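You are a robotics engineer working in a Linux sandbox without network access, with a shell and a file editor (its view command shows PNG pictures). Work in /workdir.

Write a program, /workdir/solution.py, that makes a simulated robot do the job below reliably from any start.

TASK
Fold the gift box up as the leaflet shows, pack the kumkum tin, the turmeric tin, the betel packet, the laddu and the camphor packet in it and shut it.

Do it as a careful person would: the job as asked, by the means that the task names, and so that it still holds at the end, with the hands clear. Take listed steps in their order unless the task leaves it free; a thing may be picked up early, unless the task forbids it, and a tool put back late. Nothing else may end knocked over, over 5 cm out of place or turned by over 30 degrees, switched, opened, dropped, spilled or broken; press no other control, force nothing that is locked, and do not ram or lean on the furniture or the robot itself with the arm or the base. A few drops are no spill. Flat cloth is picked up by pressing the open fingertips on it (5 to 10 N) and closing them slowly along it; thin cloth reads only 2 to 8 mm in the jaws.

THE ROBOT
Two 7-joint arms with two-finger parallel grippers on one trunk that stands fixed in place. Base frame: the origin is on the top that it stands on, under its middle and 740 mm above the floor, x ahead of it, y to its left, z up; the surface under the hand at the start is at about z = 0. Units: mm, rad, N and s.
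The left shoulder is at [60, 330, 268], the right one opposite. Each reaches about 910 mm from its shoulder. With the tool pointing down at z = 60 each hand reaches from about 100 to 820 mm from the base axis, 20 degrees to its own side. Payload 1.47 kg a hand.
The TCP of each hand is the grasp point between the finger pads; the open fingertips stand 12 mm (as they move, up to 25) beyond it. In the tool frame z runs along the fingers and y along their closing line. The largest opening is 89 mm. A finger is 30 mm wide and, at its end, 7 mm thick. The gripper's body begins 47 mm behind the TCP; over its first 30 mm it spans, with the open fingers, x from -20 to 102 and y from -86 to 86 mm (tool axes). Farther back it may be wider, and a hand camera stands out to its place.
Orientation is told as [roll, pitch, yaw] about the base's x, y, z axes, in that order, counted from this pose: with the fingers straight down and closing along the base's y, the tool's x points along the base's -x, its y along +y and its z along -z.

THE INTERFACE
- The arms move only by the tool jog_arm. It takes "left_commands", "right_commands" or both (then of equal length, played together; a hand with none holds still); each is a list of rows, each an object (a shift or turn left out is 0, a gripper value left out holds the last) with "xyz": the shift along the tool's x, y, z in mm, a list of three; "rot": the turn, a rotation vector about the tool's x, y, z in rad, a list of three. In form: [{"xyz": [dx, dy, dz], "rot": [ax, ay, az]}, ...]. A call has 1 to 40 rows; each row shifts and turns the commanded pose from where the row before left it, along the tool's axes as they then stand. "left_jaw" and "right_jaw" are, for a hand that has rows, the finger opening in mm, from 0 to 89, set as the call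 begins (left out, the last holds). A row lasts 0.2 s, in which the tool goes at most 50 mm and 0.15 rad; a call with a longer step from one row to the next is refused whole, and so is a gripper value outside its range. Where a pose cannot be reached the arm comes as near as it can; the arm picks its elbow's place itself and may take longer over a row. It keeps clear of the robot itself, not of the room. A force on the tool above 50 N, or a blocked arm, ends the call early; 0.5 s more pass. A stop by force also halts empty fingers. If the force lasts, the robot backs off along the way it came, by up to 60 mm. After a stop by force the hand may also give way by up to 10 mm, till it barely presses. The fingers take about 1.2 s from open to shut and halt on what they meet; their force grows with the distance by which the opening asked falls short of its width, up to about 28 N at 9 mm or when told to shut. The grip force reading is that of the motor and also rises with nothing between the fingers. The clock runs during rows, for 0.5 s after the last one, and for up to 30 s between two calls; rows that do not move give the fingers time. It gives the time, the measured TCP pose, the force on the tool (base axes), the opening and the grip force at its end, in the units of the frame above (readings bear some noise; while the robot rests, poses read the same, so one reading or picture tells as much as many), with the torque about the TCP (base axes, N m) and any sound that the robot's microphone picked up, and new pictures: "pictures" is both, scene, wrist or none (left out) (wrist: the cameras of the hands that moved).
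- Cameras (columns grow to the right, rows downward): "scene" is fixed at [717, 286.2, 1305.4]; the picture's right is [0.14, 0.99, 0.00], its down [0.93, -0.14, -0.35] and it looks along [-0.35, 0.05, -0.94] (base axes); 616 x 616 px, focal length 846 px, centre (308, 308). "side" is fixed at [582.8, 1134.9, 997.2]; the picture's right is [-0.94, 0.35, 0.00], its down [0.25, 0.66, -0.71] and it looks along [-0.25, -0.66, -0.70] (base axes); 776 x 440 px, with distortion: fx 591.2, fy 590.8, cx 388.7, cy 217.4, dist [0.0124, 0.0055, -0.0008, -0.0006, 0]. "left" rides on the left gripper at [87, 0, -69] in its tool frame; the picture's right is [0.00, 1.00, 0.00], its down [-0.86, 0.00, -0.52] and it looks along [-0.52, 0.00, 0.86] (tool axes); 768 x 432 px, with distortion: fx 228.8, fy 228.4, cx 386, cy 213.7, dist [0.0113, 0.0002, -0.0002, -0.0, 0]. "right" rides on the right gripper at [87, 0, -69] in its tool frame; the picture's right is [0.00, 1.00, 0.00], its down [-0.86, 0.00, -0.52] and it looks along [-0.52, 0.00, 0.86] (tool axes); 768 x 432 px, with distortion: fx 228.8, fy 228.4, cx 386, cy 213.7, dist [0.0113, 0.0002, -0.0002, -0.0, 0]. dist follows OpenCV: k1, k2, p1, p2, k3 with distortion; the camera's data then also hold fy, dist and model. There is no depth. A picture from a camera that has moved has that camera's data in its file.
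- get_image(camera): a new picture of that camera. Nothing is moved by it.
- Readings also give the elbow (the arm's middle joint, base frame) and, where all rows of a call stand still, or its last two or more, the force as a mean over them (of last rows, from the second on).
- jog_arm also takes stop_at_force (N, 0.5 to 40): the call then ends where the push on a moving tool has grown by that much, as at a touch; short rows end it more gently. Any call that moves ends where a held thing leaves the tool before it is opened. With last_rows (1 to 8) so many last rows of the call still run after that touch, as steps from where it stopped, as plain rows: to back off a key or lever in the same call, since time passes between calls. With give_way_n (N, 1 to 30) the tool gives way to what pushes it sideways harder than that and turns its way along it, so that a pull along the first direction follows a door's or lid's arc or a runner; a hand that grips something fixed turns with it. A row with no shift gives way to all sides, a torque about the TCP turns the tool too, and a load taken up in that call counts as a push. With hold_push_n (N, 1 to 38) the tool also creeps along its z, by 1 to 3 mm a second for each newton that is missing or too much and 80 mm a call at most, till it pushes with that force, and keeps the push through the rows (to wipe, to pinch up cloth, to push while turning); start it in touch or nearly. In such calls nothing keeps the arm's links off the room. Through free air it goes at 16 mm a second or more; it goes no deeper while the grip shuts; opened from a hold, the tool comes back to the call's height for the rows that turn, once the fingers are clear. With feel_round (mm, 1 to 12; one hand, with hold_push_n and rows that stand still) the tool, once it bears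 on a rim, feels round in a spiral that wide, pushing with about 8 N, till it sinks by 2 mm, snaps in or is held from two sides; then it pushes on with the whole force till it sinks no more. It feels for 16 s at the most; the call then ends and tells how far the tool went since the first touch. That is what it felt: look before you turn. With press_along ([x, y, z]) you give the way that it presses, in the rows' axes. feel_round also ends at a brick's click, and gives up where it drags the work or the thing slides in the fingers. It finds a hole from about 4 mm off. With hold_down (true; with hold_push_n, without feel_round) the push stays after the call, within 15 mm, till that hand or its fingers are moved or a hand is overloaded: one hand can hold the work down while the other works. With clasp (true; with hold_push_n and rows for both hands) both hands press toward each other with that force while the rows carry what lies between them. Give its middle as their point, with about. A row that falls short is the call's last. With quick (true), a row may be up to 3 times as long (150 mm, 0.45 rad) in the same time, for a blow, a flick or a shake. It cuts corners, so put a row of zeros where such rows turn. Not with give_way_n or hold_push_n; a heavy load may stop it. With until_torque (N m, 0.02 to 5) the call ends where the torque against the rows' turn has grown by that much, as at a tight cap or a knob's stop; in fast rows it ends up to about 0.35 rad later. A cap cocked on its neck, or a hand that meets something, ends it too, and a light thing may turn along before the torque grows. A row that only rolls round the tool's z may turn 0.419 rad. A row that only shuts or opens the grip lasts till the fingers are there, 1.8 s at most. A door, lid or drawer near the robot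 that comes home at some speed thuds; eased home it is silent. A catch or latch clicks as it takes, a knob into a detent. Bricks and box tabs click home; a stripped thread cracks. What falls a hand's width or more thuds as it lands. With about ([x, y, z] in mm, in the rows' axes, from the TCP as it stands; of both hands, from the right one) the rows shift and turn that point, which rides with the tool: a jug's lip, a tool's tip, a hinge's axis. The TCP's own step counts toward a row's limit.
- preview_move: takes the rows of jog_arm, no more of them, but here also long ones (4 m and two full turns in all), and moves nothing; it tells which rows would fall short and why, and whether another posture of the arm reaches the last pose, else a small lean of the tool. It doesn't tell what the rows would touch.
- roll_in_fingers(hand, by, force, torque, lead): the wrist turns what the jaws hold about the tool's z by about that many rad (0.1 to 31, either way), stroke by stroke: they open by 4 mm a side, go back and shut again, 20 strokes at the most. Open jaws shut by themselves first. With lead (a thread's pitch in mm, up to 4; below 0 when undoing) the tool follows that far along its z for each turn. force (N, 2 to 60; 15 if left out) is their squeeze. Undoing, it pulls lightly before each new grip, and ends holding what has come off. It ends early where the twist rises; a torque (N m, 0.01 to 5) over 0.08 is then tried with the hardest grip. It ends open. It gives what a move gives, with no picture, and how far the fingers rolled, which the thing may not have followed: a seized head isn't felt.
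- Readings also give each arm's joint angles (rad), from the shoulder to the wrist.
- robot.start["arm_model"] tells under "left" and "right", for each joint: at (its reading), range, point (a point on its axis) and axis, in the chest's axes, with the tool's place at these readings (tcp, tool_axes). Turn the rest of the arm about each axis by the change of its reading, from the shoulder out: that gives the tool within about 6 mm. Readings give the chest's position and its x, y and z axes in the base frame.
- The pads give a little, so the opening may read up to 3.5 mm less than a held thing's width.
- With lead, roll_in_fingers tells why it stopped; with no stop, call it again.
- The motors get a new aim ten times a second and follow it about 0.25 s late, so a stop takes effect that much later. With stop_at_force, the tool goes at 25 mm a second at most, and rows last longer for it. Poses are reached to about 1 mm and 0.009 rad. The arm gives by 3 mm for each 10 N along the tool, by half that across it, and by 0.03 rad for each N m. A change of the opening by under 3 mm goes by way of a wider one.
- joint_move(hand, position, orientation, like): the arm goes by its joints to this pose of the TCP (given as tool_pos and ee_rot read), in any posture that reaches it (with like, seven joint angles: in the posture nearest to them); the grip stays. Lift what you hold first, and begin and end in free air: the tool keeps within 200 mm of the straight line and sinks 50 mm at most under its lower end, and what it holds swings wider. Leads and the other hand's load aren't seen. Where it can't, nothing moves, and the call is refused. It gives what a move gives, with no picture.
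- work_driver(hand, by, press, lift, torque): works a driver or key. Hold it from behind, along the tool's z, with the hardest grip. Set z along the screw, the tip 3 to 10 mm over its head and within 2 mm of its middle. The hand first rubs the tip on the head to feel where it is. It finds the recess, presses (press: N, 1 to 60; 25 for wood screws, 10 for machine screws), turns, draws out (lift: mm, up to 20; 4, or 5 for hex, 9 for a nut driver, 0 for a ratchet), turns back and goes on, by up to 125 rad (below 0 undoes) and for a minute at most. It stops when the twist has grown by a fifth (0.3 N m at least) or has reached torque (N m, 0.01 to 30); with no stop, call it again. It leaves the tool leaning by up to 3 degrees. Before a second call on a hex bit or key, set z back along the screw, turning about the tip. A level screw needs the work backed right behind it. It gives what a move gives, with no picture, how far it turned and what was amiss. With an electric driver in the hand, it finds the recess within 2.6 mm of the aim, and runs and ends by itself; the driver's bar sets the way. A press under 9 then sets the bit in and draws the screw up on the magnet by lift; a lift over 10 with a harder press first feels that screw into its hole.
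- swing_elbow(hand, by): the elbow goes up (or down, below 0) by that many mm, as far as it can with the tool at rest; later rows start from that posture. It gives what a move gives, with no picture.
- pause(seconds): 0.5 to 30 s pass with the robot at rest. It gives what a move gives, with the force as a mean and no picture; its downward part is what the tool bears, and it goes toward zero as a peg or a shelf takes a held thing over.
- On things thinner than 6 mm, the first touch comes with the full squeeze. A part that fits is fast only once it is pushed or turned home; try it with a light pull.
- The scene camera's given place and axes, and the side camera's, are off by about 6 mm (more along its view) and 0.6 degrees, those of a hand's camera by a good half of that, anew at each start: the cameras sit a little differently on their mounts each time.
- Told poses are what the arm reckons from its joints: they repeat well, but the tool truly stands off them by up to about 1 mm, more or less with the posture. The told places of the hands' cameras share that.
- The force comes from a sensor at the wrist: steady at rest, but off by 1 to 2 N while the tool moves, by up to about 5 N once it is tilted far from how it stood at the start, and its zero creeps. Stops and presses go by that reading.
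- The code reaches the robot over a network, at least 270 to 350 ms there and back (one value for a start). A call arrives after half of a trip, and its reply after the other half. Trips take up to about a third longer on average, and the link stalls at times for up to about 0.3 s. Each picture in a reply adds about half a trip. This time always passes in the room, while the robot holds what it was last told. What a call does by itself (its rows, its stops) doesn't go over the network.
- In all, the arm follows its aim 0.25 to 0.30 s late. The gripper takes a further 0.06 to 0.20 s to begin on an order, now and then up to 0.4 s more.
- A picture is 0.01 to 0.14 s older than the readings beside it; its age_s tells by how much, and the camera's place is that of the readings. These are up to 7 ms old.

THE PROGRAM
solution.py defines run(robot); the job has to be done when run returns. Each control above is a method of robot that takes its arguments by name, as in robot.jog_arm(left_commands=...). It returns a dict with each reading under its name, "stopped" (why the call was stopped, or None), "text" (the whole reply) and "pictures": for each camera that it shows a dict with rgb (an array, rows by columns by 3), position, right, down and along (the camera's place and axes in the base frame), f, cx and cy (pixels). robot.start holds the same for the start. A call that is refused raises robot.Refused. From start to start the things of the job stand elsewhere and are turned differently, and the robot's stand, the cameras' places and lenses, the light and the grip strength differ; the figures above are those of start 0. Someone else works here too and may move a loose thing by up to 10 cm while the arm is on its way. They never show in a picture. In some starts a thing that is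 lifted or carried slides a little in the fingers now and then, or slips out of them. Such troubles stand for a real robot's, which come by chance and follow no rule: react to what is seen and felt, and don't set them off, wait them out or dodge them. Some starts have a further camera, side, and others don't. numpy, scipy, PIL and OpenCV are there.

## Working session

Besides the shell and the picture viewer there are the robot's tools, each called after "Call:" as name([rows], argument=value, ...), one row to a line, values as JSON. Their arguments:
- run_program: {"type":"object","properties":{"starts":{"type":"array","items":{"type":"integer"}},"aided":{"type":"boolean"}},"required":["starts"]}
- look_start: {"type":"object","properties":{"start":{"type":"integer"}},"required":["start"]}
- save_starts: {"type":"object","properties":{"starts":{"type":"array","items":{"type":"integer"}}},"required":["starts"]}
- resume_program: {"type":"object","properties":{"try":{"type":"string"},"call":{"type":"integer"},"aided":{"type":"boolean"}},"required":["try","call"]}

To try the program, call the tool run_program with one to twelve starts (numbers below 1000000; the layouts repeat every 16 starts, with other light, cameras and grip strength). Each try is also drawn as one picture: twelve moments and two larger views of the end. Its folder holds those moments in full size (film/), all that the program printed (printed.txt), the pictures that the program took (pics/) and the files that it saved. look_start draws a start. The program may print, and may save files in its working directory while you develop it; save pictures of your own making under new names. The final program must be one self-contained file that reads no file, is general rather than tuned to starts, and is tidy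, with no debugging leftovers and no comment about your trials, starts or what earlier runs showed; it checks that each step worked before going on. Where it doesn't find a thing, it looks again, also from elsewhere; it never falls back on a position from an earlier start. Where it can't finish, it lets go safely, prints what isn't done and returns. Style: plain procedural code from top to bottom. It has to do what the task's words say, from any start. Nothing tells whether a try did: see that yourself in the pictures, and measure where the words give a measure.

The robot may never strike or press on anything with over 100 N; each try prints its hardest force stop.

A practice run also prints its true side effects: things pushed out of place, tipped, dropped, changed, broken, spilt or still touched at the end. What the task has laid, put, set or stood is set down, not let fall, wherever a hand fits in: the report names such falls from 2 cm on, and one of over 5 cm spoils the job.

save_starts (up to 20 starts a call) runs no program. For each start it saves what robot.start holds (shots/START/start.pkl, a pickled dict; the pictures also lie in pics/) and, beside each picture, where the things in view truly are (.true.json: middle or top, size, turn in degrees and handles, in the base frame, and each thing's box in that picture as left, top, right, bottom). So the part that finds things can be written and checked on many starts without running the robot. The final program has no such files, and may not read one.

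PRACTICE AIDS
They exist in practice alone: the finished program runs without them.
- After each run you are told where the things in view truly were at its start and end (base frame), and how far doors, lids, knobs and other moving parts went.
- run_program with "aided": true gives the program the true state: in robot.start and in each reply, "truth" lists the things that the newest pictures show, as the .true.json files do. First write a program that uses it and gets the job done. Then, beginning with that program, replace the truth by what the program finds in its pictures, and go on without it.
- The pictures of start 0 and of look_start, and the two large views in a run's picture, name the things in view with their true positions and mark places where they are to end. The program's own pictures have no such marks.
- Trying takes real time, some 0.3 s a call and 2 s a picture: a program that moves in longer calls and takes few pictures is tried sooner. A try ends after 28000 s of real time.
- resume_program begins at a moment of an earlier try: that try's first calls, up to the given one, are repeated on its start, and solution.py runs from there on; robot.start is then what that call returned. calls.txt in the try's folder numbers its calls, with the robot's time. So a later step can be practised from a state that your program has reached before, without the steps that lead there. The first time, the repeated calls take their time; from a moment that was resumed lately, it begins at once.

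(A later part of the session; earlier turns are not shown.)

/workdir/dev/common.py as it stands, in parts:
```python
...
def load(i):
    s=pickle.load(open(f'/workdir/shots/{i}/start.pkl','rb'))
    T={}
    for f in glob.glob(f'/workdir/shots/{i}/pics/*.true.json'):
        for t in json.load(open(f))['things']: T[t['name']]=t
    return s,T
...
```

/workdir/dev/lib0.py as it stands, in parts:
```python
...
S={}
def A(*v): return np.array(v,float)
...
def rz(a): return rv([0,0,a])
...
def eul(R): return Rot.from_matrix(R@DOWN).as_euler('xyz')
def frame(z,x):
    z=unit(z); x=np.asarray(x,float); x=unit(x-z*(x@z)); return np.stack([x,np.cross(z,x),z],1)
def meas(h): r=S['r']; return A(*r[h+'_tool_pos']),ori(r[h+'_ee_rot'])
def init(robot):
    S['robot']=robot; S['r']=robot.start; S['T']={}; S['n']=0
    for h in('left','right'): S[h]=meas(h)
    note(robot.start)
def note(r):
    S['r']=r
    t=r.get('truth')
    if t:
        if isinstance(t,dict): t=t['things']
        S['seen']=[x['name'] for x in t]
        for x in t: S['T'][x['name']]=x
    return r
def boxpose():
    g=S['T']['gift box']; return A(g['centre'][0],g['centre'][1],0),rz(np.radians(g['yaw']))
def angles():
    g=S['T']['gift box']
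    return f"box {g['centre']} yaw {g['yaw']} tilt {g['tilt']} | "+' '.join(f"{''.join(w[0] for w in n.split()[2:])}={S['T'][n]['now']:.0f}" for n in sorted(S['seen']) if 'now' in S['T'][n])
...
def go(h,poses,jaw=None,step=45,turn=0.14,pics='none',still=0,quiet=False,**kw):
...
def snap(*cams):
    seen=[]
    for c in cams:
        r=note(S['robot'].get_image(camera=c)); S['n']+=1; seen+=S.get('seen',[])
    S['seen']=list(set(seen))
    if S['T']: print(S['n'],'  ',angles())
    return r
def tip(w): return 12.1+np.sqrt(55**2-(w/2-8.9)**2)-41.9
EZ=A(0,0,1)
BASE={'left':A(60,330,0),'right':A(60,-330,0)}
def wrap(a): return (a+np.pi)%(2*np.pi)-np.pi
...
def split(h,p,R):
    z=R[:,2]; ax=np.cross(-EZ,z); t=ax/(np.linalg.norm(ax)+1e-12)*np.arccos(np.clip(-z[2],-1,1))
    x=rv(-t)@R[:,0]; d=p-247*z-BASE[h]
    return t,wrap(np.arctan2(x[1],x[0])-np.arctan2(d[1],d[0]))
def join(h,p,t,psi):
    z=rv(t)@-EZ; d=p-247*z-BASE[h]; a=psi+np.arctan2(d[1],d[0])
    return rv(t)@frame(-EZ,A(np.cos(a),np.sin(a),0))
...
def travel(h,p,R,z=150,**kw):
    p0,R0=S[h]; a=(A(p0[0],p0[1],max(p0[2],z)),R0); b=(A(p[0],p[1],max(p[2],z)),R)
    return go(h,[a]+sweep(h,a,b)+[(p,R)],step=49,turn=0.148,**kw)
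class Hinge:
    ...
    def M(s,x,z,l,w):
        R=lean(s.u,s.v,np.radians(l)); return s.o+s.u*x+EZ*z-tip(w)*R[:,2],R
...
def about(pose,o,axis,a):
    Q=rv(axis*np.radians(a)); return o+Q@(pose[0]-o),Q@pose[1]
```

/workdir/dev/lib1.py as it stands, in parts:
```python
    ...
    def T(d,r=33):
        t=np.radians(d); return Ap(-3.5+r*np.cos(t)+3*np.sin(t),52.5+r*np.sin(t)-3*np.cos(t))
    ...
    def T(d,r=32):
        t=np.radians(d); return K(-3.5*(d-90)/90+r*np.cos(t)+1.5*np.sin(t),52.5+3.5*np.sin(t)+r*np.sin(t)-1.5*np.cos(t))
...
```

```bash
cd /workdir; cat dev/e37.py; echo ------; cat dev/e38.py; echo -----; tail -5 runs/052_start6/calls.txt | cut -c1-200; echo; cat runs/054_start6/printed.txt | cut -c1-200 | head -30; ls runs/054_start6/pics | tail; ls runs/052_start6/film
```

```text
def run(robot):
    init(robot); snap('left','right')
    def txt(): print([l for l in S['r']['text'].split('\n') if not l.startswith(('left_','right_','chest','time','left joints'))])
    p,R=S['right']
    go('right',[(p+EZ*130,R)]); txt()
    S['right']=meas('right'); travel('right',*PARK['right'],z=200)
    h='left'; xw=0
    c,B=boxpose(); u=B@A(0,-1,0); H=Hinge(h,c+B@A(xw,-64,0),u,B@A(1,0,0),'front wall,wall top,inner wall,left front ear,right front ear,left side,right side')
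    go(h,[H.M(-6,75,0,0)],jaw=0,still=4)
    H.do('touch',[H.M(-6,45,0,0)],step=1,stop_at_force=3); txt()
    for k in range(7):
        r=H.do('press',[(S[h][0]-EZ*3,S[h][1])],still=3); txt()
        if r[h+'_contact_force'][2]>36: break
    H.do('up',[H.M(-6,100,0,0)]); txt()
    snap('scene')
------
def run(robot):
    init(robot); snap('left')
    move('left',A(200,70,0),180)
    travel('left',*PARK['left'],z=200); snap('scene')
    a=('right',(-97,190),(-1,0),'left lid wing,lid,back wall')
    stage1(hinge(*a),43,0,(-8,-9,-10,-11),(4,8,12,16)); stage23(hinge(*a),43,55)
    a=('right',(0,233),(0,1),'lid flap,lid,back wall')
    H=hinge(*a); H.v=A(1,0,0)
    stage1(H,42,62,(-8,-9,-10,-11),(4,8,12,16))
    H=hinge(*a); H.v=A(1,0,0); stage23(H,42,20)
    snap('scene')
-----
159 391.6 s jog_arm
160 393.4 s jog_arm
161 395.3 s jog_arm
162 396.6 s jog_arm
163 397.1 s get_image

1    box [306.0, -86.0, 2.0] yaw 165.0 tilt 0 | bw=-0 fw=90 iw=85 lbe=80 ls=90 rbe=85 rfe=90 rs=90 wt=94
3 pinch tipmid 0.4 20.9 lean -0.1 w 9.8 gf 27.6 F 0.1 0.0 M -0.05  [305.0, -86.0, 2.0] 0 [89.5] []
4 move tipmid 121.3 21.8 lean -0.1 w 9.8 gf 27.8 F 0.2 -0.6 M -0.02  [200.0, 69.0, 2.0] 0 [89.5] []
5 open tipmid 0.3 23.0 lean 0.1 w 39.8 gf 0.0 F 0.7 0.1 M -0.11  [200.0, 70.0, 2.0] 0 [89.5] []
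6 up tipmid 0.4 112.4 lean -0.1 w 39.8 gf 0.0 F -0.1 0.1 M -0.00  [200.0, 70.0, 2.0] 0 [89.5] []
7 left t 416.7 err [-103.3 -307.3  -86.2] rerr 0.449 pos [226.7 172.7 213.8] F [0.1, 0.4, -0.1] w 39.8 stop stopped in row 7 (left hand): the arm was blocked  []
8    box [200.0, 70.0, 2.0] yaw -180.0 tilt 0 | bw=-0 fw=90 iw=87 lbe=80 lfe=90 ls=90 rbe=85 rs=90 wt=92
10 touch tipmid 2.8 3.0 lean 0.1 w 88.9 gf 0.1 F 0.4 1.6 M -0.17  11 (right hand): the force on the tool change [200.0, 70.0, 5.0] 1 [0.8, 2.0, -1.0] []
z0 3.075782654890265
11 press tipmid 3.6 1.6 lean -1.0 w 89.3 gf 0.2 F -3.1 13.2 M -0.83  [201.0, 70.0, 4.0] 1 [0.7, 2.0, -1.0] []
12 pinch tipmid 5.8 1.3 lean -1.5 w 78.8 gf 25.0 F -4.0 34.3 M -1.11  [203.0, 70.0, 4.0] 1 [0.8, 2.0, -1.0] []
13 tilt tipmid 5.3 2.7 lean 1.0 w 79.6 gf 27.2 F -5.4 39.4 M -1.89  [203.0, 71.0, 4.0] 1 [5.0, 2.0, -1.0] []
14 tilt tipmid 9.7 -2.4 lean 9.1 w 37.8 gf 3.3 F 4.8 15.0 M 0.31  [183.0, 73.0, 2.0] 0 [-0.0, 1.3, -1.7] []
15 tilt tipmid 18.9 2.6 lean 10.2 w 0.0 gf 17.9 F 1.9 13.8 M -0.06  1 (right hand): the held thing left the tool; [175.0, 72.0, 2.0] 0 [-0.2, 1.4, -1.8] []
16 tilt tipmid 10.3 2.6 lean 17.4 w 0.0 gf 17.4 F 13.7 30.4 M 0.22  [166.0, 74.0, 2.0] 1 [-0.4, 1.2, -1.8] []
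17 free tipmid 1.4 12.4 lean 11.5 w 73.3 gf 0.1 F 0.4 0.6 M -0.11  [162.0, 76.0, 2.0] 1 [0.0, 1.9, -1.8] []
18 open tipmid 18.2 15.5 lean 2.7 w 52.3 gf 0.1 F 0.7 0.2 M -0.12  [162.0, 76.0, 2.0] 1 [0.0, 2.3, -1.8] []
19 press tipmid 18.4 0.7 lean -1.1 w 56.6 gf 9.7 F -5.7 26.7 M -0.46  [165.0, 78.0, 3.0] 0 [0.3, 1.7, -1.8] []
20 pinch tipmid 21.5 1.7 lean -1.6 w 46.0 gf 24.2 F -0.7 33.3 M -0.98  [165.0, 78.0, 3.0] 0 [1.4, 1.7, -1.8] []
21 lift tipmid 17.8 8.8 lean -0.5 w 0.0 gf 20.6 F 0.5 -0.1 M -0.08  4 (right hand): the held thing left the tool; [154.0, 78.0, 2.0] 1 [1.0, 2.2, -1.9] []
theta 7.7866875945008385 [ 220.8 -118.6    0. ]
SHORT [17.5 -0.7 -8.4] ['right hand out of reach, approached as far as the arm can: row 3 (row 3: joint 1 at its end (1 is at the shoulder); short by 4.0 mm and 0.07 rad)', "right joints allow a turn 
229_right.json
229_right.png
230_right.json
230_right.png
232_right.json
232_right.png
235_right.json
235_right.png
236_right.json
236_right.png
00_354s.png
01_354s.png
02_377s.png
03_377s.png
04_377s.png
05_377s.png
06_397s.png
07_397s.png
08_397s.png
09_397s.png
10_397s.png
11_397s.png
```

View /workdir/runs/054_start6/film.png

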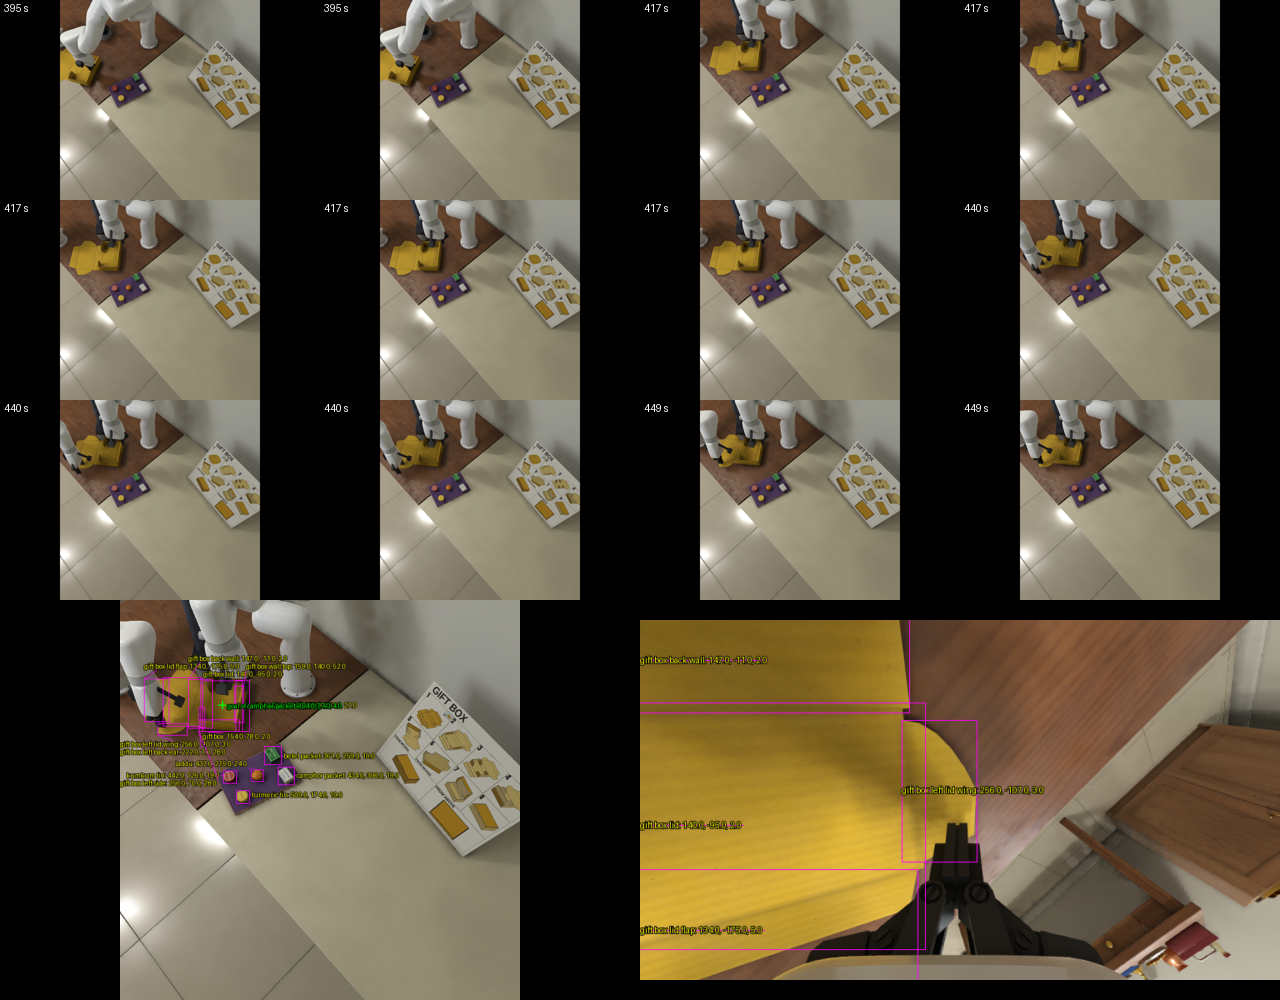

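```bash
cd /workdir; grep -h " jm " runs/*/printed.txt | head -20 | cut -c1-200; grep -h joint_move runs/*/calls.txt | head; python3 -c "
import pickle
s=pickle.load(open('shots/6/start.pkl','rb'))
print(s.keys())
import json
print(json.dumps(s['arm_model']['left'])[:1800])
print(s['left_joint angles'], s['left_tool_pos'], s['right_joint angles'], s['right_tool_pos'])
"; grep -h "joints allow" runs/054_start6/printed.txt | cut -c1-900
```

```text
1 jm left 5.0 [ 0.2  0.5 -0.4] [-0.483, -0.829, 1.037, 2.635, 0.766, 1.15, 1.215] None
2 jm right 7.2 [-0.6 -0.   0.1] [-0.12, -0.923, 1.073, 2.719, 1.147, 1.011, 2.07] None
1 jm right 2.3 [ 0.   0.1 -0.2] [0.035, -0.351, -0.447, 2.295, -0.159, 1.171, 1.243] None
2 jm left 7.8 [-0.4  0.4  0.3] [-0.791, -1.004, 1.267, 2.431, 0.977, 1.328, 1.477] None
3 jm right 12.6 [-0.5  0.4 -0.3] [0.578, -0.002, 0.094, 2.608, 0.002, 0.536, 2.243] None
1 5.0 s joint_move
2 7.2 s joint_move
1 5.0 s joint_move
2 7.2 s joint_move
1 5.0 s joint_move
2 7.2 s joint_move
1 5.0 s joint_move
2 7.2 s joint_move
1 5.0 s joint_move
2 7.2 s joint_move
dict_keys(['stopped', 'text', 'time_s', 'left_tool_pos', 'left_ee_rot', 'left_contact_force', 'left_moment', 'left_grip_width', 'left_gripper_force', 'left_joint angles', 'left_elbow', 'right_tool_pos', 'right_ee_rot', 'right_contact_force', 'right_moment', 'right_grip_width', 'right_gripper_force', 'right_joint angles', 'right_elbow', 'chest position', 'chest axes', 'pictures', 'arm_model'])
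{"at": [-0.81786, -0.33109, 0.33685, 2.16735, 0.11135, 1.28893, 2.61258], "range": [[-3.05433, 3.05433], [-2.02458, 2.05949], [-3.05433, 3.05433], [-0.05236, 3.15905], [-3.05433, 3.05433], [-1.65806, 3.10669], [-3.05433, 3.05433]], "point": [[60.0, 330.0, 0.0], [60.0, 330.0, 0.0], [-5.1, 260.5, 277.1], [39.6, 282.8, 293.2], [346.4, 452.3, 272.2], [346.4, 452.3, 272.2], [412.1, 490.8, 175.2]], "axis": [[0.0, 0.0, -1.0], [-0.7297, 0.6838, 0.0], [0.2223, 0.2372, -0.9457], [-0.475, 0.8734, 0.1074], [-0.8293, -0.4851, 0.2775], [-0.5048, 0.8633, 0.0007], [-0.0003, -0.001, 1.0]], "slides": [false, false, false, false, false, false, false], "tcp": [412.1, 490.9, 25.4], "tool_axes": [[-1.0, -0.0001, -0.0003], [-0.0001, 1.0, 0.001], [0.0003, 0.001, -1.0]]}
[-0.819, -0.332, 0.337, 2.168, 0.112, 1.288, 2.613] [412.0, 491.0, 293.5] [0.798, 0.072, 0.058, 1.627, -0.003, 1.442, -2.286] [388.7, 45.8, 343.1]
SHORT [17.5 -0.7 -8.4] ['right hand out of reach, approached as far as the arm can: row 3 (row 3: joint 1 at its end (1 is at the shoulder); short by 4.0 mm and 0.07 rad)', "right joints allow a turn about the tool's z of: [4.363, -1.745]", 'hardest press of base, trunk or arm so far: 59 N', 'stops so far: 1'] [3.061, 1.133, -1.548, 2.932, 1.389, 0.805, -1.292]
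```

```bash
cd /workdir; cat > dev/lib2.py <<'EOF'
def sweep(h,a,b):
    t0,s0=split(h,*a); t1,s1=split(h,*b)
    def pol(p): d=p-BASE[h]; return A(np.hypot(d[0],d[1]),np.arctan2(d[1],d[0]),p[2])
    c0,c1=pol(a[0]),pol(b[0]); d=c1-c0
    n=int(np.ceil(max(np.linalg.norm([d[0],d[1]*max(c0[0],c1[0]),d[2]])/45,(abs(s1-s0+d[1])+np.linalg.norm(t1-t0))/0.13,1)))
    out=[]
    for k in np.arange(1,n+1)/n:
        c=c0+k*d; p=BASE[h]+A(c[0]*np.cos(c[1]),c[0]*np.sin(c[1]),c[2]); out.append((p,join(h,p,t0+k*(t1-t0),s0+k*(s1-s0))))
    return out
class Box:
    def __init__(s,c=None,yaw=None):
        s.c,s.B=boxpose() if c is None else (c,rz(np.radians(yaw)))
    def __call__(s,k,cam,w=0,d=(0,0,-1)):
        R=s.B@frame(d,cam); return s.c+s.B@A(*k)-tip(w)*R[:,2],R
    def turn(s,pose,pt,axis,a): return about(pose,s.c+s.B@A(*pt),s.B@A(*axis),a)
    def do(s,h,t,poses,**kw):
        r=go(h,poses,quiet=True,**kw); s.rep(h,t); return r
    def rep(s,h,t):
        r=S['r']; m,M=meas(h); w=r[h+'_grip_width']; k=s.B.T@(m+tip(w)*M[:,2]-s.c)
        print(S['n'],h[0],t,'t',r['time_s'],'tip',k,'F',s.B.T@A(*r[h+'_contact_force']),'w',w,(r['stopped'] or '')[14:70],[l for l in r['text'].split('\n') if 'heard' in l], angles() if r.get('pictures') else '')
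def bez(sx): return 'right' if sx>0 else 'left'
def wing(h,b,sx,top=150,yl=64,z=120):
    H=A(sx*97,yl,z)
    def Q(d):
        t=np.radians(d); e=A(sx*np.cos(t),-np.sin(t),0); n=A(sx*np.sin(t),np.cos(t),0)
        if d<=90: return b(H+30*e+8.5*n,e)
        return b(H+np.interp(d,[90,125],[15,33])*e+1.5*n+A(sx*7,-15,0),(0,-1,0))
    p=Q(0); p=(p[0]+b.B@A(4,16,0)*1,p[1])
    travel(h,*p,jaw=0,z=290,quiet=True); b.rep(h,'behind')
    b.do(h,'w90',[Q(d) for d in np.linspace(0,90,12)],turn=0.149,pics='both')
    b.do(h,'wtop',[Q(d) for d in np.linspace(100,top,6)],still=8,pics='both')
    b.do(h,'off',[Q(120),b(H+A(sx*15,-65,0),(0,-1,0)),b(H+A(sx*30,-70,130),(0,-1,0))],pics='both')
EOF
cat > dev/e40.py <<'EOF'
def run(robot):
    init(robot); snap('left')
    b=Box(); g=Box(A(225,-50,0),-110); L,R='left','right'
    for cam in (1,-1): print(cam,split(L,*b((-50,-60.5,20),(cam,0,0),10))[1],split(L,*g((-50,-60.5,20),(cam,0,0),10))[1])
    cam=(-1,0,0)
    travel(L,*b((-50,-60.5,20),cam,10),jaw=40,z=120,quiet=True)
    b.do(L,'pinch',[],jaw=0,still=2)
    p0=g((-50,-60.5,20),cam,10)
    g.do(L,'move',[b((-50,-60.5,23),cam,10)]+sweep(L,b((-50,-60.5,23),cam,10),g((-50,-60.5,23),cam,10))+[p0],step=25,turn=0.1,pics='scene')
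    b=g
    b.do(L,'pitch',[b.turn(p0,(0,64,0),(-1,0,0),a) for a in np.linspace(0,52,8)],turn=0.149,still=5,pics='scene')
    b.do(L,'back',[b.turn(p0,(0,64,0),(-1,0,0),a) for a in np.linspace(52,0,8)],turn=0.149,pics='scene')
    w=50; th0=S['T']['gift box back wall']['now']
    def E(d,over,gap=0):
        t=np.radians(d); return b((58,64+211*np.cos(t)+gap-w/2,1.5+211*np.sin(t)-over),(1,0,0),w)
    travel(R,*E(th0,30,12),jaw=w,z=200,quiet=True); b.rep(R,'at')
    b.do(R,'up60',[E(d,np.interp(d,[th0,60],[30,20]),-1) for d in np.linspace(th0,60,8)],pics='scene')
    b.do(R,'up98',[E(d,np.interp(d,[60,98],[20,20])) for d in np.linspace(60,98,8)],still=5,pics='scene')
    b.do(R,'deep',[E(90,22),E(90,52)],pics='none')
    b.do(R,'pinch',[b((58,64,212.5-55),(1,0,0),3)],jaw=0,still=5,step=5,pics='both')
    b.do(L,'open',[],jaw=36,still=2)
    b.do(L,'up',[b((-50,-60.5,70),cam,36),b((-130,-90,200),cam,36)],pics='both')
EOF
cat dev/lib0.py dev/lib1.py dev/lib2.py dev/e40.py > solution.py
```

```text
(no output)
```

Call:
resume_program(try="052_start6", call=162, aided=true)

```text
start 6: the program ran to its end; ended at 439 s after 13 calls; force stops 0; side effects: gift box lid is still touched; gift box flap is still touched; picture: runs/056_start6/film.png
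truly, at the start (base frame, mm): gift box middle [587.0, 462.0, 2.0], turned -127.0 degrees; kumkum tin middle [439.0, 122.0, 19.0], turned 19.0 degrees; gift box inside top [588.0, 461.0, 3.0], turned -127.0 degrees; turmeric tin middle [507.0, 169.0, 19.0], turned 23.0 degrees; betel packet middle [360.0, 256.0, 19.0], turned 31.0 degrees; laddu middle [435.0, 211.0, 24.0], turned 27.0 degrees; camphor packet middle [434.0, 302.0, 19.0], turned 35.0 degrees; gift box right front ear middle [439.0, 415.0, 2.0], turned to -0.0 degrees (shut 90.0, open 0.0); gift box inner wall middle [470.0, 551.0, 2.0], turned to -0.0 degrees (shut 90.0, open 0.0); gift box wall top middle [492.0, 534.0, 2.0], turned to -0.0 degrees (shut 90.0, open 0.0); gift box front wall middle [515.0, 516.0, 2.0], turned to -0.0 degrees (shut 90.0, open 0.0); gift box right side middle [510.0, 361.0, 2.0], turned to 0.0 degrees (shut 90.0, open 0.0); gift box left front ear middle [592.0, 618.0, 2.0], turned to -0.0 degrees (shut 90.0, open 0.0); gift box leaflet middle [459.0, 803.0, 133.0], turned 36.0 degrees; purple felt board middle [435.0, 211.0, 5.0], turned 29.0 degrees; gift box right back ear middle [582.0, 307.0, 2.0], turned to 0.0 degrees (shut 90.0, open 0.0)
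truly, at the end (base frame, mm): gift box middle [217.0, -48.0, 2.0], turned -110.0 degrees; kumkum tin middle [442.0, 126.0, 19.0], turned 20.0 degrees; gift box inside top [219.0, -48.0, 3.0], turned -110.0 degrees; turmeric tin middle [509.0, 174.0, 19.0], turned 24.0 degrees; betel packet middle [361.0, 259.0, 19.0], turned 32.0 degrees; laddu middle [437.0, 215.0, 24.0], turned 28.0 degrees; camphor packet middle [434.0, 306.0, 19.0], turned 36.0 degrees; gift box lid flap middle [285.0, -73.0, 191.0], turned to -0.5 degrees (shut 90.0, open 0.0); gift box right lid wing middle [246.0, -182.0, 114.0], turned to 0.1 degrees (shut 90.0, open 0.0); gift box lid middle [286.0, -73.0, 111.0], turned to 11.1 degrees (shut 90.0, open 0.0); gift box right back ear middle [250.0, -137.0, 27.0], turned to 88.9 degrees (shut 90.0, open 0.0); gift box back wall middle [282.0, -71.0, 27.0], turned to 79.4 degrees (shut 90.0, open 0.0); gift box right side middle [182.0, -143.0, 27.0], turned to 89.6 degrees (shut 90.0, open 0.0); gift box left lid wing middle [325.0, 36.0, 114.0], turned to 0.7 degrees (shut 90.0, open 0.0); gift box wall top middle [160.0, -27.0, 53.0], turned to 86.3 degrees (shut 90.0, open 0.0); gift box left back ear middle [300.0, 0.0, 27.0], turned to 88.8 degrees (shut 90.0, open 0.0)
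truly, parts that move: gift box right front ear turns from 90 (shut) to 0 (open) degrees: -0 at the start, -0 to 90 on the way, 89.6 at the end; gift box inner wall turns from 90 (shut) to 0 (open) degrees: -0 at the start, -0 to 93.3 on the way, 92.9 at the end; gift box wall top turns from 90 (shut) to 0 (open) degrees: -0 at the start, -0 to 93.9 on the way, 86.3 at the end; gift box front wall turns from 90 (shut) to 0 (open) degrees: -0 at the start, -0 to 90.5 on the way, 89.4 at the end; gift box right side turns from 90 (shut) to 0 (open) degrees: 0 at the start, 0 to 89.7 on the way, 89.6 at the end; gift box left front ear turns from 90 (shut) to 0 (open) degrees: -0 at the start, -0 to -0 on the way, -0 at the end; gift box right back ear turns from 90 (shut) to 0 (open) degrees: 0 at the start, 0 to 88.9 on the way, 88.9 at the end; gift box left side turns from 90 (shut) to 0 (open) degrees: 89.8 at the start, 89 to 89.8 on the way, 89.1 at the end
1    box [306.0, -86.0, 2.0] yaw 165.0 tilt 0 | bw=-0 fw=90 iw=85 lbe=80 ls=90 rbe=85 rfe=90 rs=90 wt=94
1 -2.5292468605293648 -0.7304561212398784
-1 0.6123457930604279 2.4111365323499143
3 l pinch t 406.7 tip [-49.4 -60.4  19.2] F [-0.2 -0.1  0.1] w 9.8  [] 
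4 l move t 412.8 tip [-49.5 -60.7  19.8] F [-0.4  0.2  0. ] w 9.8  [] box [225.0, -50.0, 2.0] yaw -110.0 tilt 0 | bw=-0 fw=90 iw=87 lbe=80 ls=90 rbe=85 rfe=90 rs=90 wt=93
5 l pitch t 416.4 tip [-49.7   5.9 111.4] F [-0.3  1.1  3.1] w 10.1  [] box [256.0, -62.0, 54.0] yaw -110.0 tilt 49 | bw=44 fw=90 iw=93 lbe=86 ls=89 rbe=86 rfe=90 rs=90 wt=88
6 l back t 418.9 tip [-50.7 -60.2  19.2] F [-0.2 -0.4 -0.5] w 9.8  [] box [226.0, -50.0, 2.0] yaw -110.0 tilt 0 | bw=15 fw=90 iw=93 lbe=83 ls=89 rbe=85 rfe=90 rs=90 wt=87
7 r at t 423.9 tip [ 57.6 254.3  26.2] F [-0.8  0.2  0.4] w 49.9  [] 
8 r up60 t 426.5 tip [ 58.5 143.6 164.2] F [-1.1  1.6  0.2] w 49.9  [] box [225.0, -50.0, 2.0] yaw -110.0 tilt 0 | fw=90 iw=93 lbe=86 ls=89 l=18 lf=10 rfe=90 rlw=0 wt=87
9 r up98 t 430.1 tip [ 58.4   9.8 190.5] F [-1.   1.3  0.7] w 49.9  [] box [225.0, -50.0, 2.0] yaw -110.0 tilt 0 | fw=90 iw=93 lbe=89 ls=89 l=17 lf=9 rfe=90 rlw=0 wt=87
10 r deep t 431.6 tip [ 58.   39.3 160.5] F [-0.6  1.   0.5] w 49.9  [] 
11 r pinch t 434.6 tip [ 57.8  64.6 158.4] F [-0.9  2.3  3.2] w 3.1  [] box [225.0, -50.0, 2.0] yaw -110.0 tilt 0 | fw=90 iw=93 lbe=89 ls=89 l=8 lf=-2 rfe=90 rlw=0 wt=87
12 l open t 436.7 tip [-50.  -60.8  19.7] F [-0.3 -0.4 -0.2] w 35.5  [] 
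13 l up t 438.8 tip [-129.3  -89.5  198.9] F [-0.3 -0.3 -0.2] w 35.5  [] box [217.0, -48.0, 2.0] yaw -110.0 tilt 0 | bw=80 lbe=89 llw=1 l=11 lf=-1 rbe=89 rlw=0 rs=90 wt=86
```

```bash
cd /workdir; tail -2 runs/056_start6/calls.txt; cat > dev/e41.py <<'EOF'
def run(robot):
    init(robot)
    b=Box(A(225,-50,0),-110); L,R='left','right'
    wing(L,b,-1)
    cam=(-1,0,0)
    travel(L,*b((-58,64,212.5-55),cam,3),jaw=36,z=275,quiet=True); b.rep(L,'at')
    b.do(L,'pinch',[],jaw=0,still=3)
    b.do(R,'open',[],jaw=30,still=2)
    b.do(R,'up',[b((58,64,250),(1,0,0),3)])
    wing(R,b,1)
    b.do(R,'away',[b((170,-30,300),(0,-1,0))])
    b.do(L,'open',[],jaw=14,still=2)
    p0=b((-58,64,212.5-33),cam,3)
    b.do(L,'up',[p0]); b.do(L,'pinch',[],jaw=0,still=2)
    def F(y,z,l):
        p,Q=b.turn(p0,(0,64,170.5),(1,0,0),l); return p+b.B@A(0,y-64,z-170.5),Q
    def G(th,l): t=np.radians(th); return F(64+169*np.cos(t),1.5+169*np.sin(t),l)
    b.do(L,'low',[G(t,l) for t,l in zip(np.linspace(90,50,6),np.linspace(0,20,6))],pics='both')
    b.do(L,'roll',[G(t,l) for t,l in zip(np.linspace(50,35,6),np.linspace(20,55,6))],still=5,pics='both')
    b.do(L,'back',[G(t,l) for t,l in zip(np.linspace(35,45,6),np.linspace(55,15,6))],pics='both')
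    b.do(L,'open',[],jaw=30,still=2)
    p,Q=S[L]
    b.do(L,'off',[(p-Q[:,2]*60,Q),(p-Q[:,2]*60+EZ*60,Q)],pics='both')
EOF
cat dev/lib0.py dev/lib1.py dev/lib2.py dev/e41.py > solution.py
```

```text
174 436.7 s jog_arm
175 438.8 s jog_arm
```

Call:
resume_program(try="056_start6", call=175, aided=true)

```text
start 6: the program ran to its end; ended at 454 s after 5 calls; force stops 0; side effects: gift box lid is still touched; gift box flap is still touched; picture: runs/057_start6/film.png
truly, at the start (base frame, mm): gift box middle [587.0, 462.0, 2.0], turned -127.0 degrees; kumkum tin middle [439.0, 122.0, 19.0], turned 19.0 degrees; gift box inside top [588.0, 461.0, 3.0], turned -127.0 degrees; turmeric tin middle [507.0, 169.0, 19.0], turned 23.0 degrees; betel packet middle [360.0, 256.0, 19.0], turned 31.0 degrees; laddu middle [435.0, 211.0, 24.0], turned 27.0 degrees; camphor packet middle [434.0, 302.0, 19.0], turned 35.0 degrees; gift box right front ear middle [439.0, 415.0, 2.0], turned to -0.0 degrees (shut 90.0, open 0.0); gift box inner wall middle [470.0, 551.0, 2.0], turned to -0.0 degrees (shut 90.0, open 0.0); gift box wall top middle [492.0, 534.0, 2.0], turned to -0.0 degrees (shut 90.0, open 0.0); gift box front wall middle [515.0, 516.0, 2.0], turned to -0.0 degrees (shut 90.0, open 0.0); gift box right side middle [510.0, 361.0, 2.0], turned to 0.0 degrees (shut 90.0, open 0.0); gift box left front ear middle [592.0, 618.0, 2.0], turned to -0.0 degrees (shut 90.0, open 0.0); gift box leaflet middle [459.0, 803.0, 133.0], turned 36.0 degrees; purple felt board middle [435.0, 211.0, 5.0], turned 29.0 degrees; gift box right back ear middle [582.0, 307.0, 2.0], turned to 0.0 degrees (shut 90.0, open 0.0)
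truly, at the end (base frame, mm): gift box middle [210.0, -45.0, 2.0], turned -110.0 degrees; kumkum tin middle [442.0, 126.0, 19.0], turned 20.0 degrees; gift box inside top [211.0, -46.0, 3.0], turned -110.0 degrees; turmeric tin middle [509.0, 174.0, 19.0], turned 24.0 degrees; betel packet middle [361.0, 259.0, 19.0], turned 32.0 degrees; laddu middle [437.0, 215.0, 24.0], turned 28.0 degrees; camphor packet middle [434.0, 306.0, 19.0], turned 36.0 degrees; gift box lid flap middle [285.0, -73.0, 190.0], turned to 1.5 degrees (shut 90.0, open 0.0); gift box right lid wing middle [244.0, -181.0, 113.0], turned to 0.1 degrees (shut 90.0, open 0.0); gift box lid middle [284.0, -72.0, 110.0], turned to 14.7 degrees (shut 90.0, open 0.0); gift box right back ear middle [242.0, -135.0, 28.0], turned to 88.5 degrees (shut 90.0, open 0.0); gift box back wall middle [276.0, -69.0, 27.0], turned to 73.7 degrees (shut 90.0, open 0.0); gift box left lid wing middle [302.0, 29.0, 114.0], turned to 78.4 degrees (shut 90.0, open 0.0); gift box right side middle [175.0, -140.0, 28.0], turned to 89.6 degrees (shut 90.0, open 0.0); gift box wall top middle [152.0, -24.0, 53.0], turned to 86.3 degrees (shut 90.0, open 0.0); gift box left back ear middle [292.0, 3.0, 28.0], turned to 88.4 degrees (shut 90.0, open 0.0)
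truly, parts that move: gift box right front ear turns from 90 (shut) to 0 (open) degrees: -0 at the start, -0 to 90 on the way, 89.6 at the end; gift box inner wall turns from 90 (shut) to 0 (open) degrees: -0 at the start, -0 to 93.3 on the way, 92.9 at the end; gift box wall top turns from 90 (shut) to 0 (open) degrees: -0 at the start, -0 to 93.9 on the way, 86.3 at the end; gift box front wall turns from 90 (shut) to 0 (open) degrees: -0 at the start, -0 to 90.5 on the way, 89.4 at the end; gift box right side turns from 90 (shut) to 0 (open) degrees: 0 at the start, 0 to 89.7 on the way, 89.6 at the end; gift box left front ear turns from 90 (shut) to 0 (open) degrees: -0 at the start, -0 to 89.6 on the way, 89.6 at the end; gift box right back ear turns from 90 (shut) to 0 (open) degrees: 0 at the start, 0 to 88.9 on the way, 88.5 at the end; gift box left side turns from 90 (shut) to 0 (open) degrees: 89.8 at the start, 89 to 89.8 on the way, 89.1 at the end
1 l behind t 442.0 tip [-124.3   88.8  119.9] F [-0.5 -0.1  0.6] w 0.0  [] 
2 l w90 t 445.2 tip [-108.7   33.2  119.2] F [-4.8 -0.8  1. ] w 0.0  [] box [207.0, -47.0, 2.0] yaw -110.0 tilt 0 | bw=73 lbe=88 lfe=90 llw=92 ls=89 l=15 lf=2 rbe=88 rlw=0
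3 l wtop t 449.2 tip [-78.6  30.1 118.9] F [-3.1 -1.4 -0.3] w 0.0  [] box [209.0, -46.0, 2.0] yaw -110.0 tilt 0 | bw=73 lbe=88 lfe=90 llw=143 ls=89 l=15 lf=2 rbe=88 rlw=0
4 l off t 451.3 tip [-127.1   -6.3  250.3] F [ 0.3 -0.2  0. ] w 0.0  [] box [210.0, -45.0, 2.0] yaw -110.0 tilt 0 | bw=74 lbe=88 llw=78 l=15 lf=2 rbe=88 rlw=0 rs=90 wt=86
SHORT [-40.2  84.3  92.4] ["left hand out of reach, approached as far as the arm can: row 4 (row 4: the arm would meet the robot's body; short by 3.0 mm and 0.122 rad)", "left joints allow a turn about the tool's z of: [6.283, 0.0]"] [-0.641, -1.25, 0.911, 2.274, 0.874, 1.813, 3.058]
```

```bash
cd /workdir; python3 - <<'EOF'
s=open('dev/lib2.py').read()
s=s.replace("    t0,s0=split(h,*a); t1,s1=split(h,*b)\n","    t0,s0=split(h,*a); t1,s1=split(h,*b)\n    j=S['r'][h+'_joint angles'][6]; s0=j+wrap(s0-j)\n")
open('dev/lib2.py','w').write(s)
s=open('dev/e41.py').read()
s=s.replace("    wing(L,b,-1)\n","")
open('dev/e41.py','w').write(s)
EOF
tail -3 runs/057_start6/calls.txt; cat dev/lib0.py dev/lib1.py dev/lib2.py dev/e41.py > solution.py
```

```text
178 449.2 s jog_arm
179 451.3 s jog_arm
180 454.3 s jog_arm
```

Call:
resume_program(try="057_start6", call=179, aided=true)

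```text
start 6: the program ran to its end; ended at 467 s after 6 calls; force stops 0; side effects: gift box lid is still touched; gift box flap is still touched; picture: runs/058_start6/film.png
truly, at the start (base frame, mm): gift box middle [587.0, 462.0, 2.0], turned -127.0 degrees; kumkum tin middle [439.0, 122.0, 19.0], turned 19.0 degrees; gift box inside top [588.0, 461.0, 3.0], turned -127.0 degrees; turmeric tin middle [507.0, 169.0, 19.0], turned 23.0 degrees; betel packet middle [360.0, 256.0, 19.0], turned 31.0 degrees; laddu middle [435.0, 211.0, 24.0], turned 27.0 degrees; camphor packet middle [434.0, 302.0, 19.0], turned 35.0 degrees; gift box right front ear middle [439.0, 415.0, 2.0], turned to -0.0 degrees (shut 90.0, open 0.0); gift box inner wall middle [470.0, 551.0, 2.0], turned to -0.0 degrees (shut 90.0, open 0.0); gift box wall top middle [492.0, 534.0, 2.0], turned to -0.0 degrees (shut 90.0, open 0.0); gift box front wall middle [515.0, 516.0, 2.0], turned to -0.0 degrees (shut 90.0, open 0.0); gift box right side middle [510.0, 361.0, 2.0], turned to 0.0 degrees (shut 90.0, open 0.0); gift box left front ear middle [592.0, 618.0, 2.0], turned to -0.0 degrees (shut 90.0, open 0.0); gift box leaflet middle [459.0, 803.0, 133.0], turned 36.0 degrees; purple felt board middle [435.0, 211.0, 5.0], turned 29.0 degrees; gift box right back ear middle [582.0, 307.0, 2.0], turned to 0.0 degrees (shut 90.0, open 0.0)
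truly, at the end (base frame, mm): gift box middle [208.0, -44.0, 2.0], turned -110.0 degrees; kumkum tin middle [442.0, 126.0, 19.0], turned 20.0 degrees; gift box inside top [210.0, -45.0, 4.0], turned -110.0 degrees; turmeric tin middle [509.0, 174.0, 19.0], turned 24.0 degrees; betel packet middle [361.0, 259.0, 19.0], turned 32.0 degrees; laddu middle [437.0, 215.0, 24.0], turned 28.0 degrees; camphor packet middle [434.0, 306.0, 19.0], turned 36.0 degrees; gift box lid flap middle [284.0, -72.0, 191.0], turned to 1.1 degrees (shut 90.0, open 0.0); gift box left lid wing middle [300.0, 29.0, 114.0], turned to 78.4 degrees (shut 90.0, open 0.0); gift box lid middle [283.0, -72.0, 111.0], turned to 14.2 degrees (shut 90.0, open 0.0); gift box left back ear middle [291.0, 3.0, 29.0], turned to 88.4 degrees (shut 90.0, open 0.0); gift box back wall middle [275.0, -69.0, 27.0], turned to 74.0 degrees (shut 90.0, open 0.0); gift box left side middle [243.0, 51.0, 28.0], turned to 89.0 degrees (shut 90.0, open 0.0); gift box right lid wing middle [243.0, -180.0, 114.0], turned to 0.1 degrees (shut 90.0, open 0.0); gift box wall top middle [151.0, -23.0, 53.0], turned to 86.3 degrees (shut 90.0, open 0.0); gift box right back ear middle [241.0, -134.0, 28.0], turned to 88.6 degrees (shut 90.0, open 0.0)
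truly, parts that move: gift box right front ear turns from 90 (shut) to 0 (open) degrees: -0 at the start, -0 to -0 on the way, -0 at the end; gift box inner wall turns from 90 (shut) to 0 (open) degrees: -0 at the start, -0 to -0 on the way, -0 at the end; gift box wall top turns from 90 (shut) to 0 (open) degrees: -0 at the start, -0 to 86.3 on the way, 86.3 at the end; gift box front wall turns from 90 (shut) to 0 (open) degrees: -0 at the start, -0 to -0 on the way, -0 at the end; gift box right side turns from 90 (shut) to 0 (open) degrees: 0 at the start, 0 to 89.6 on the way, 89.6 at the end; gift box left front ear turns from 90 (shut) to 0 (open) degrees: -0 at the start, -0 to 89.6 on the way, 89.6 at the end; gift box right back ear turns from 90 (shut) to 0 (open) degrees: 0 at the start, 0 to 88.9 on the way, 88.6 at the end; gift box lid flap turns from 90 (shut) to 0 (open) degrees: -0.6 at the start, -0.6 to 1.5 on the way, 1.1 at the end
1 l at t 456.7 tip [-58.   63.  157.6] F [-0.3  0.1 -0.1] w 35.9  [] 
2 l pinch t 458.9 tip [-58.   63.4 156.3] F [-0.2  2.4 -0.1] w 3.1  [] 
3 r open t 460.8 tip [ 58.   63.6 157.5] F [-0.6  0.4  0.1] w 30.0  [] 
4 r up t 462.2 tip [ 58.   64.  249.2] F [-0.7  0.5 -0.3] w 30.0  [] 
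SHORT [  3.4  59.2 145.2] ["right hand out of reach, approached as far as the arm can: row 1 (row 1: the arm would meet the robot's body; short by 1.0 mm and 0.122 rad)", "right joints allow a turn about the tool's z of: [0.0, -4.189]"] [-0.805, -1.393, 0.754, 2.363, 0.812, 1.953, 3.06]
```

```bash
cd /workdir; python3 - <<'EOF'
s=open('dev/lib2.py').read()
s=s.replace("j=S['r'][h+'_joint angles'][6];","j=S['r'][h+'_joint angles'][6]*(1 if h=='left' else -1);")
open('dev/lib2.py','w').write(s)
EOF
cat dev/lib0.py dev/lib1.py dev/lib2.py dev/e41.py > solution.py
```

```text
(no output)
```

Call:
resume_program(try="057_start6", call=179, aided=true)

```text
start 6: the program ran to its end; ended at 469 s after 7 calls; force stops 0; side effects: gift box lid is still touched; gift box flap is still touched; gift box right dust is still touched; picture: runs/059_start6/film.png
truly, at the start (base frame, mm): gift box middle [587.0, 462.0, 2.0], turned -127.0 degrees; kumkum tin middle [439.0, 122.0, 19.0], turned 19.0 degrees; gift box inside top [588.0, 461.0, 3.0], turned -127.0 degrees; turmeric tin middle [507.0, 169.0, 19.0], turned 23.0 degrees; betel packet middle [360.0, 256.0, 19.0], turned 31.0 degrees; laddu middle [435.0, 211.0, 24.0], turned 27.0 degrees; camphor packet middle [434.0, 302.0, 19.0], turned 35.0 degrees; gift box right front ear middle [439.0, 415.0, 2.0], turned to -0.0 degrees (shut 90.0, open 0.0); gift box inner wall middle [470.0, 551.0, 2.0], turned to -0.0 degrees (shut 90.0, open 0.0); gift box wall top middle [492.0, 534.0, 2.0], turned to -0.0 degrees (shut 90.0, open 0.0); gift box front wall middle [515.0, 516.0, 2.0], turned to -0.0 degrees (shut 90.0, open 0.0); gift box right side middle [510.0, 361.0, 2.0], turned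 to 0.0 degrees (shut 90.0, open 0.0); gift box left front ear middle [592.0, 618.0, 2.0], turned to -0.0 degrees (shut 90.0, open 0.0); gift box leaflet middle [459.0, 803.0, 133.0], turned 36.0 degrees; purple felt board middle [435.0, 211.0, 5.0], turned 29.0 degrees; gift box right back ear middle [582.0, 307.0, 2.0], turned to 0.0 degrees (shut 90.0, open 0.0)
truly, at the end (base frame, mm): gift box middle [209.0, -40.0, 2.0], turned -111.0 degrees; kumkum tin middle [442.0, 126.0, 19.0], turned 20.0 degrees; gift box inside top [210.0, -40.0, 3.0], turned -111.0 degrees; turmeric tin middle [509.0, 174.0, 19.0], turned 24.0 degrees; betel packet middle [361.0, 259.0, 19.0], turned 32.0 degrees; laddu middle [437.0, 215.0, 24.0], turned 28.0 degrees; camphor packet middle [434.0, 306.0, 19.0], turned 36.0 degrees; gift box right lid wing middle [231.0, -152.0, 113.0], turned to 89.4 degrees (shut 90.0, open 0.0); gift box lid flap middle [284.0, -69.0, 190.0], turned to 1.2 degrees (shut 90.0, open 0.0); gift box left lid wing middle [301.0, 33.0, 114.0], turned to 78.4 degrees (shut 90.0, open 0.0); gift box lid middle [283.0, -68.0, 110.0], turned to 14.1 degrees (shut 90.0, open 0.0); gift box right back ear middle [240.0, -130.0, 27.0], turned to 88.6 degrees (shut 90.0, open 0.0); gift box right side middle [173.0, -135.0, 27.0], turned to 89.6 degrees (shut 90.0, open 0.0); gift box left back ear middle [292.0, 7.0, 28.0], turned to 88.4 degrees (shut 90.0, open 0.0); gift box back wall middle [275.0, -65.0, 27.0], turned to 74.5 degrees (shut 90.0, open 0.0); gift box right front ear middle [126.0, -86.0, 27.0], turned to 89.6 degrees (shut 90.0, open 0.0)
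truly, parts that move: gift box right front ear turns from 90 (shut) to 0 (open) degrees: -0 at the start, -0 to 89.6 on the way, 89.6 at the end; gift box inner wall turns from 90 (shut) to 0 (open) degrees: -0 at the start, -0 to -0 on the way, -0 at the end; gift box wall top turns from 90 (shut) to 0 (open) degrees: -0 at the start, -0 to 86.3 on the way, 86.3 at the end; gift box front wall turns from 90 (shut) to 0 (open) degrees: -0 at the start, -0 to -0 on the way, -0 at the end; gift box right side turns from 90 (shut) to 0 (open) degrees: 0 at the start, 0 to 89.6 on the way, 89.6 at the end; gift box left front ear turns from 90 (shut) to 0 (open) degrees: -0 at the start, -0 to 89.6 on the way, 89.6 at the end; gift box right back ear turns from 90 (shut) to 0 (open) degrees: 0 at the start, 0 to 88.9 on the way, 88.6 at the end; gift box lid flap turns from 90 (shut) to 0 (open) degrees: -0.6 at the start, -0.6 to 1.5 on the way, 1.2 at the end
1 l at t 456.7 tip [-58.   63.  157.6] F [-0.3  0.1 -0.1] w 35.9  [] 
2 l pinch t 458.9 tip [-58.   63.4 156.3] F [-0.2  2.4 -0.1] w 3.1  [] 
3 r open t 460.8 tip [ 58.   63.6 157.5] F [-0.6  0.4  0.1] w 30.0  [] 
4 r up t 462.2 tip [ 58.   64.  249.2] F [-0.7  0.5 -0.3] w 30.0  [] 
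5 r behind t 464.2 tip [131.3  88.7 120.6] F [-0.9  0.4  0.5] w 0.0  [] 
6 r w90 t 467.4 tip [110.7  36.2 119.1] F [4.6 0.6 1.1] w 0.0  [] box [209.0, -39.0, 2.0] yaw -111.0 tilt 0 | bw=74 lbe=88 llw=78 l=14 lf=1 rbe=89 rfe=90 rlw=85 rs=90
SHORT [ -7.9 -32.8  -1.1] ["right hand out of reach, approached as far as the arm can: row 1 (row 1: the arm would meet the robot's body; short by 5.0 mm and 0.0 rad)", "right joints allow a turn about the tool's z of: [0.0, -6.283]"] [-0.627, -1.913, 1.007, 2.8, 1.143, 2.073, 3.063]
```

```bash
cd /workdir; cat > dev/kin.py <<'EOF'
SIDE={'left':1,'right':-1}
def posture(h,p,R):
    p=np.asarray(p,float); R=np.asarray(R,float); z=R[...,2]; c=p-247*z-BASE[h]-268*EZ
    def nrm(v): return v/(np.linalg.norm(v,axis=-1,keepdims=True)+1e-9)
    def dot(a,b): return (a*b).sum(-1)
    f=nrm(c*A(1,1,0)); m=f
    for _ in range(8):
        m=nrm(m+nrm(f-dot(f,z)[...,None]*z)); w=c-76*m
        az=np.arctan2(w[...,1],w[...,0]); r=np.hypot(w[...,0],w[...,1]); d=np.hypot(r,w[...,2]); el=np.arctan2(w[...,2],r)
        up=el+np.arccos(np.clip((297.7**2+d*d-351.2**2)/(2*297.7*d),-1,1))
        fo=el-np.arccos(np.clip((351.2**2+d*d-297.7**2)/(2*351.2*d),-1,1))-0.2225
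        e=np.stack([np.cos(az),np.sin(az),0*az],-1); f=e*np.cos(fo)[...,None]+EZ*np.sin(fo)[...,None]
    j2=np.pi/2-up-0.1773; j4=fo+np.pi/2+j2
    n=np.cross(EZ,e); a6=np.cross(m,z); s=SIDE[h]
    j5=np.arctan2(dot(np.cross(n,a6),-f),dot(n,a6)); j6=np.arctan2(dot(f,m),dot(f,z)); j7=np.arctan2(dot(np.cross(m,R[...,0]),-z),dot(m,R[...,0]))
    return np.stack([-s*az,j2,0*az,j4,s*j5,j6,s*j7],-1),d
def J(h): return A(*S['r'][h+'_joint angles'])
def jmp(h,p,R):
    q,_=posture(h,p,R); t=S['r']['time_s']
    r=note(S['robot'].joint_move(hand=h,position=list(map(float,p)),orientation=eul(R).tolist(),like=q.tolist())); S[h]=(np.array(p,float),R); S['n']+=1
    print(S['n'],'jm',h,'dt %.1f'%(r['time_s']-t),meas(h)[0]-p,np.degrees(q),np.degrees(J(h)),r['stopped'])
EOF
cat > dev/e42.py <<'EOF'
def run(robot):
    init(robot)
    for h in ('right','left'):
        s=SIDE[h]
        print(np.degrees(J(h)),np.degrees(posture(h,*meas(h))[0]))
        def P(r,az,z,psi,t=(0,0,0)):
            p=BASE[h]+A(r*np.cos(np.radians(az*s)),r*np.sin(np.radians(az*s)),z); return p,join(h,p,A(*t),np.radians(psi*s))
        def mv(*a):
            b=P(*a); t=S['r']['time_s']; go(h,sweep(h,S[h],b),step=49,turn=0.148,quiet=True); print(a,'dt %.1f'%(S['r']['time_s']-t),np.degrees(J(h)),np.degrees(posture(h,*S[h])[0]),S['r'][h+'_elbow'])
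        jmp(h,*P(300,-40,200,0))
        mv(300,-40,201,0); go(h,[],still=15,quiet=True); print('still',np.degrees(J(h)))
        mv(300,-40,200,150); mv(300,-40,200,-150); mv(300,-40,200,0)
        mv(450,-40,200,0); mv(250,-40,200,0); mv(250,-40,330,0); mv(250,0,330,0); mv(300,-40,200,0)
        mv(400,-40,200,0,(0.7,0,0)); mv(400,-40,200,0,(-0.7,0,0)); mv(400,-40,200,0,(0,0.7,0)); mv(400,-40,200,0)
        t=S['r']['time_s']; note(robot.swing_elbow(hand=h,by=300)); print('swing',S['r']['time_s']-t,np.degrees(J(h)),meas(h)[0]-S[h][0])
        jmp(h,*P(300,-40,200,150)); jmp(h,*P(300,-40,200,-150)); jmp(h,*P(400,-20,200,0,(0.7,0,0))); jmp(h,*P(280,20,330,0))
EOF
cat dev/lib0.py dev/lib1.py dev/lib2.py dev/kin.py dev/e42.py > solution.py
```

```text
(no output)
```

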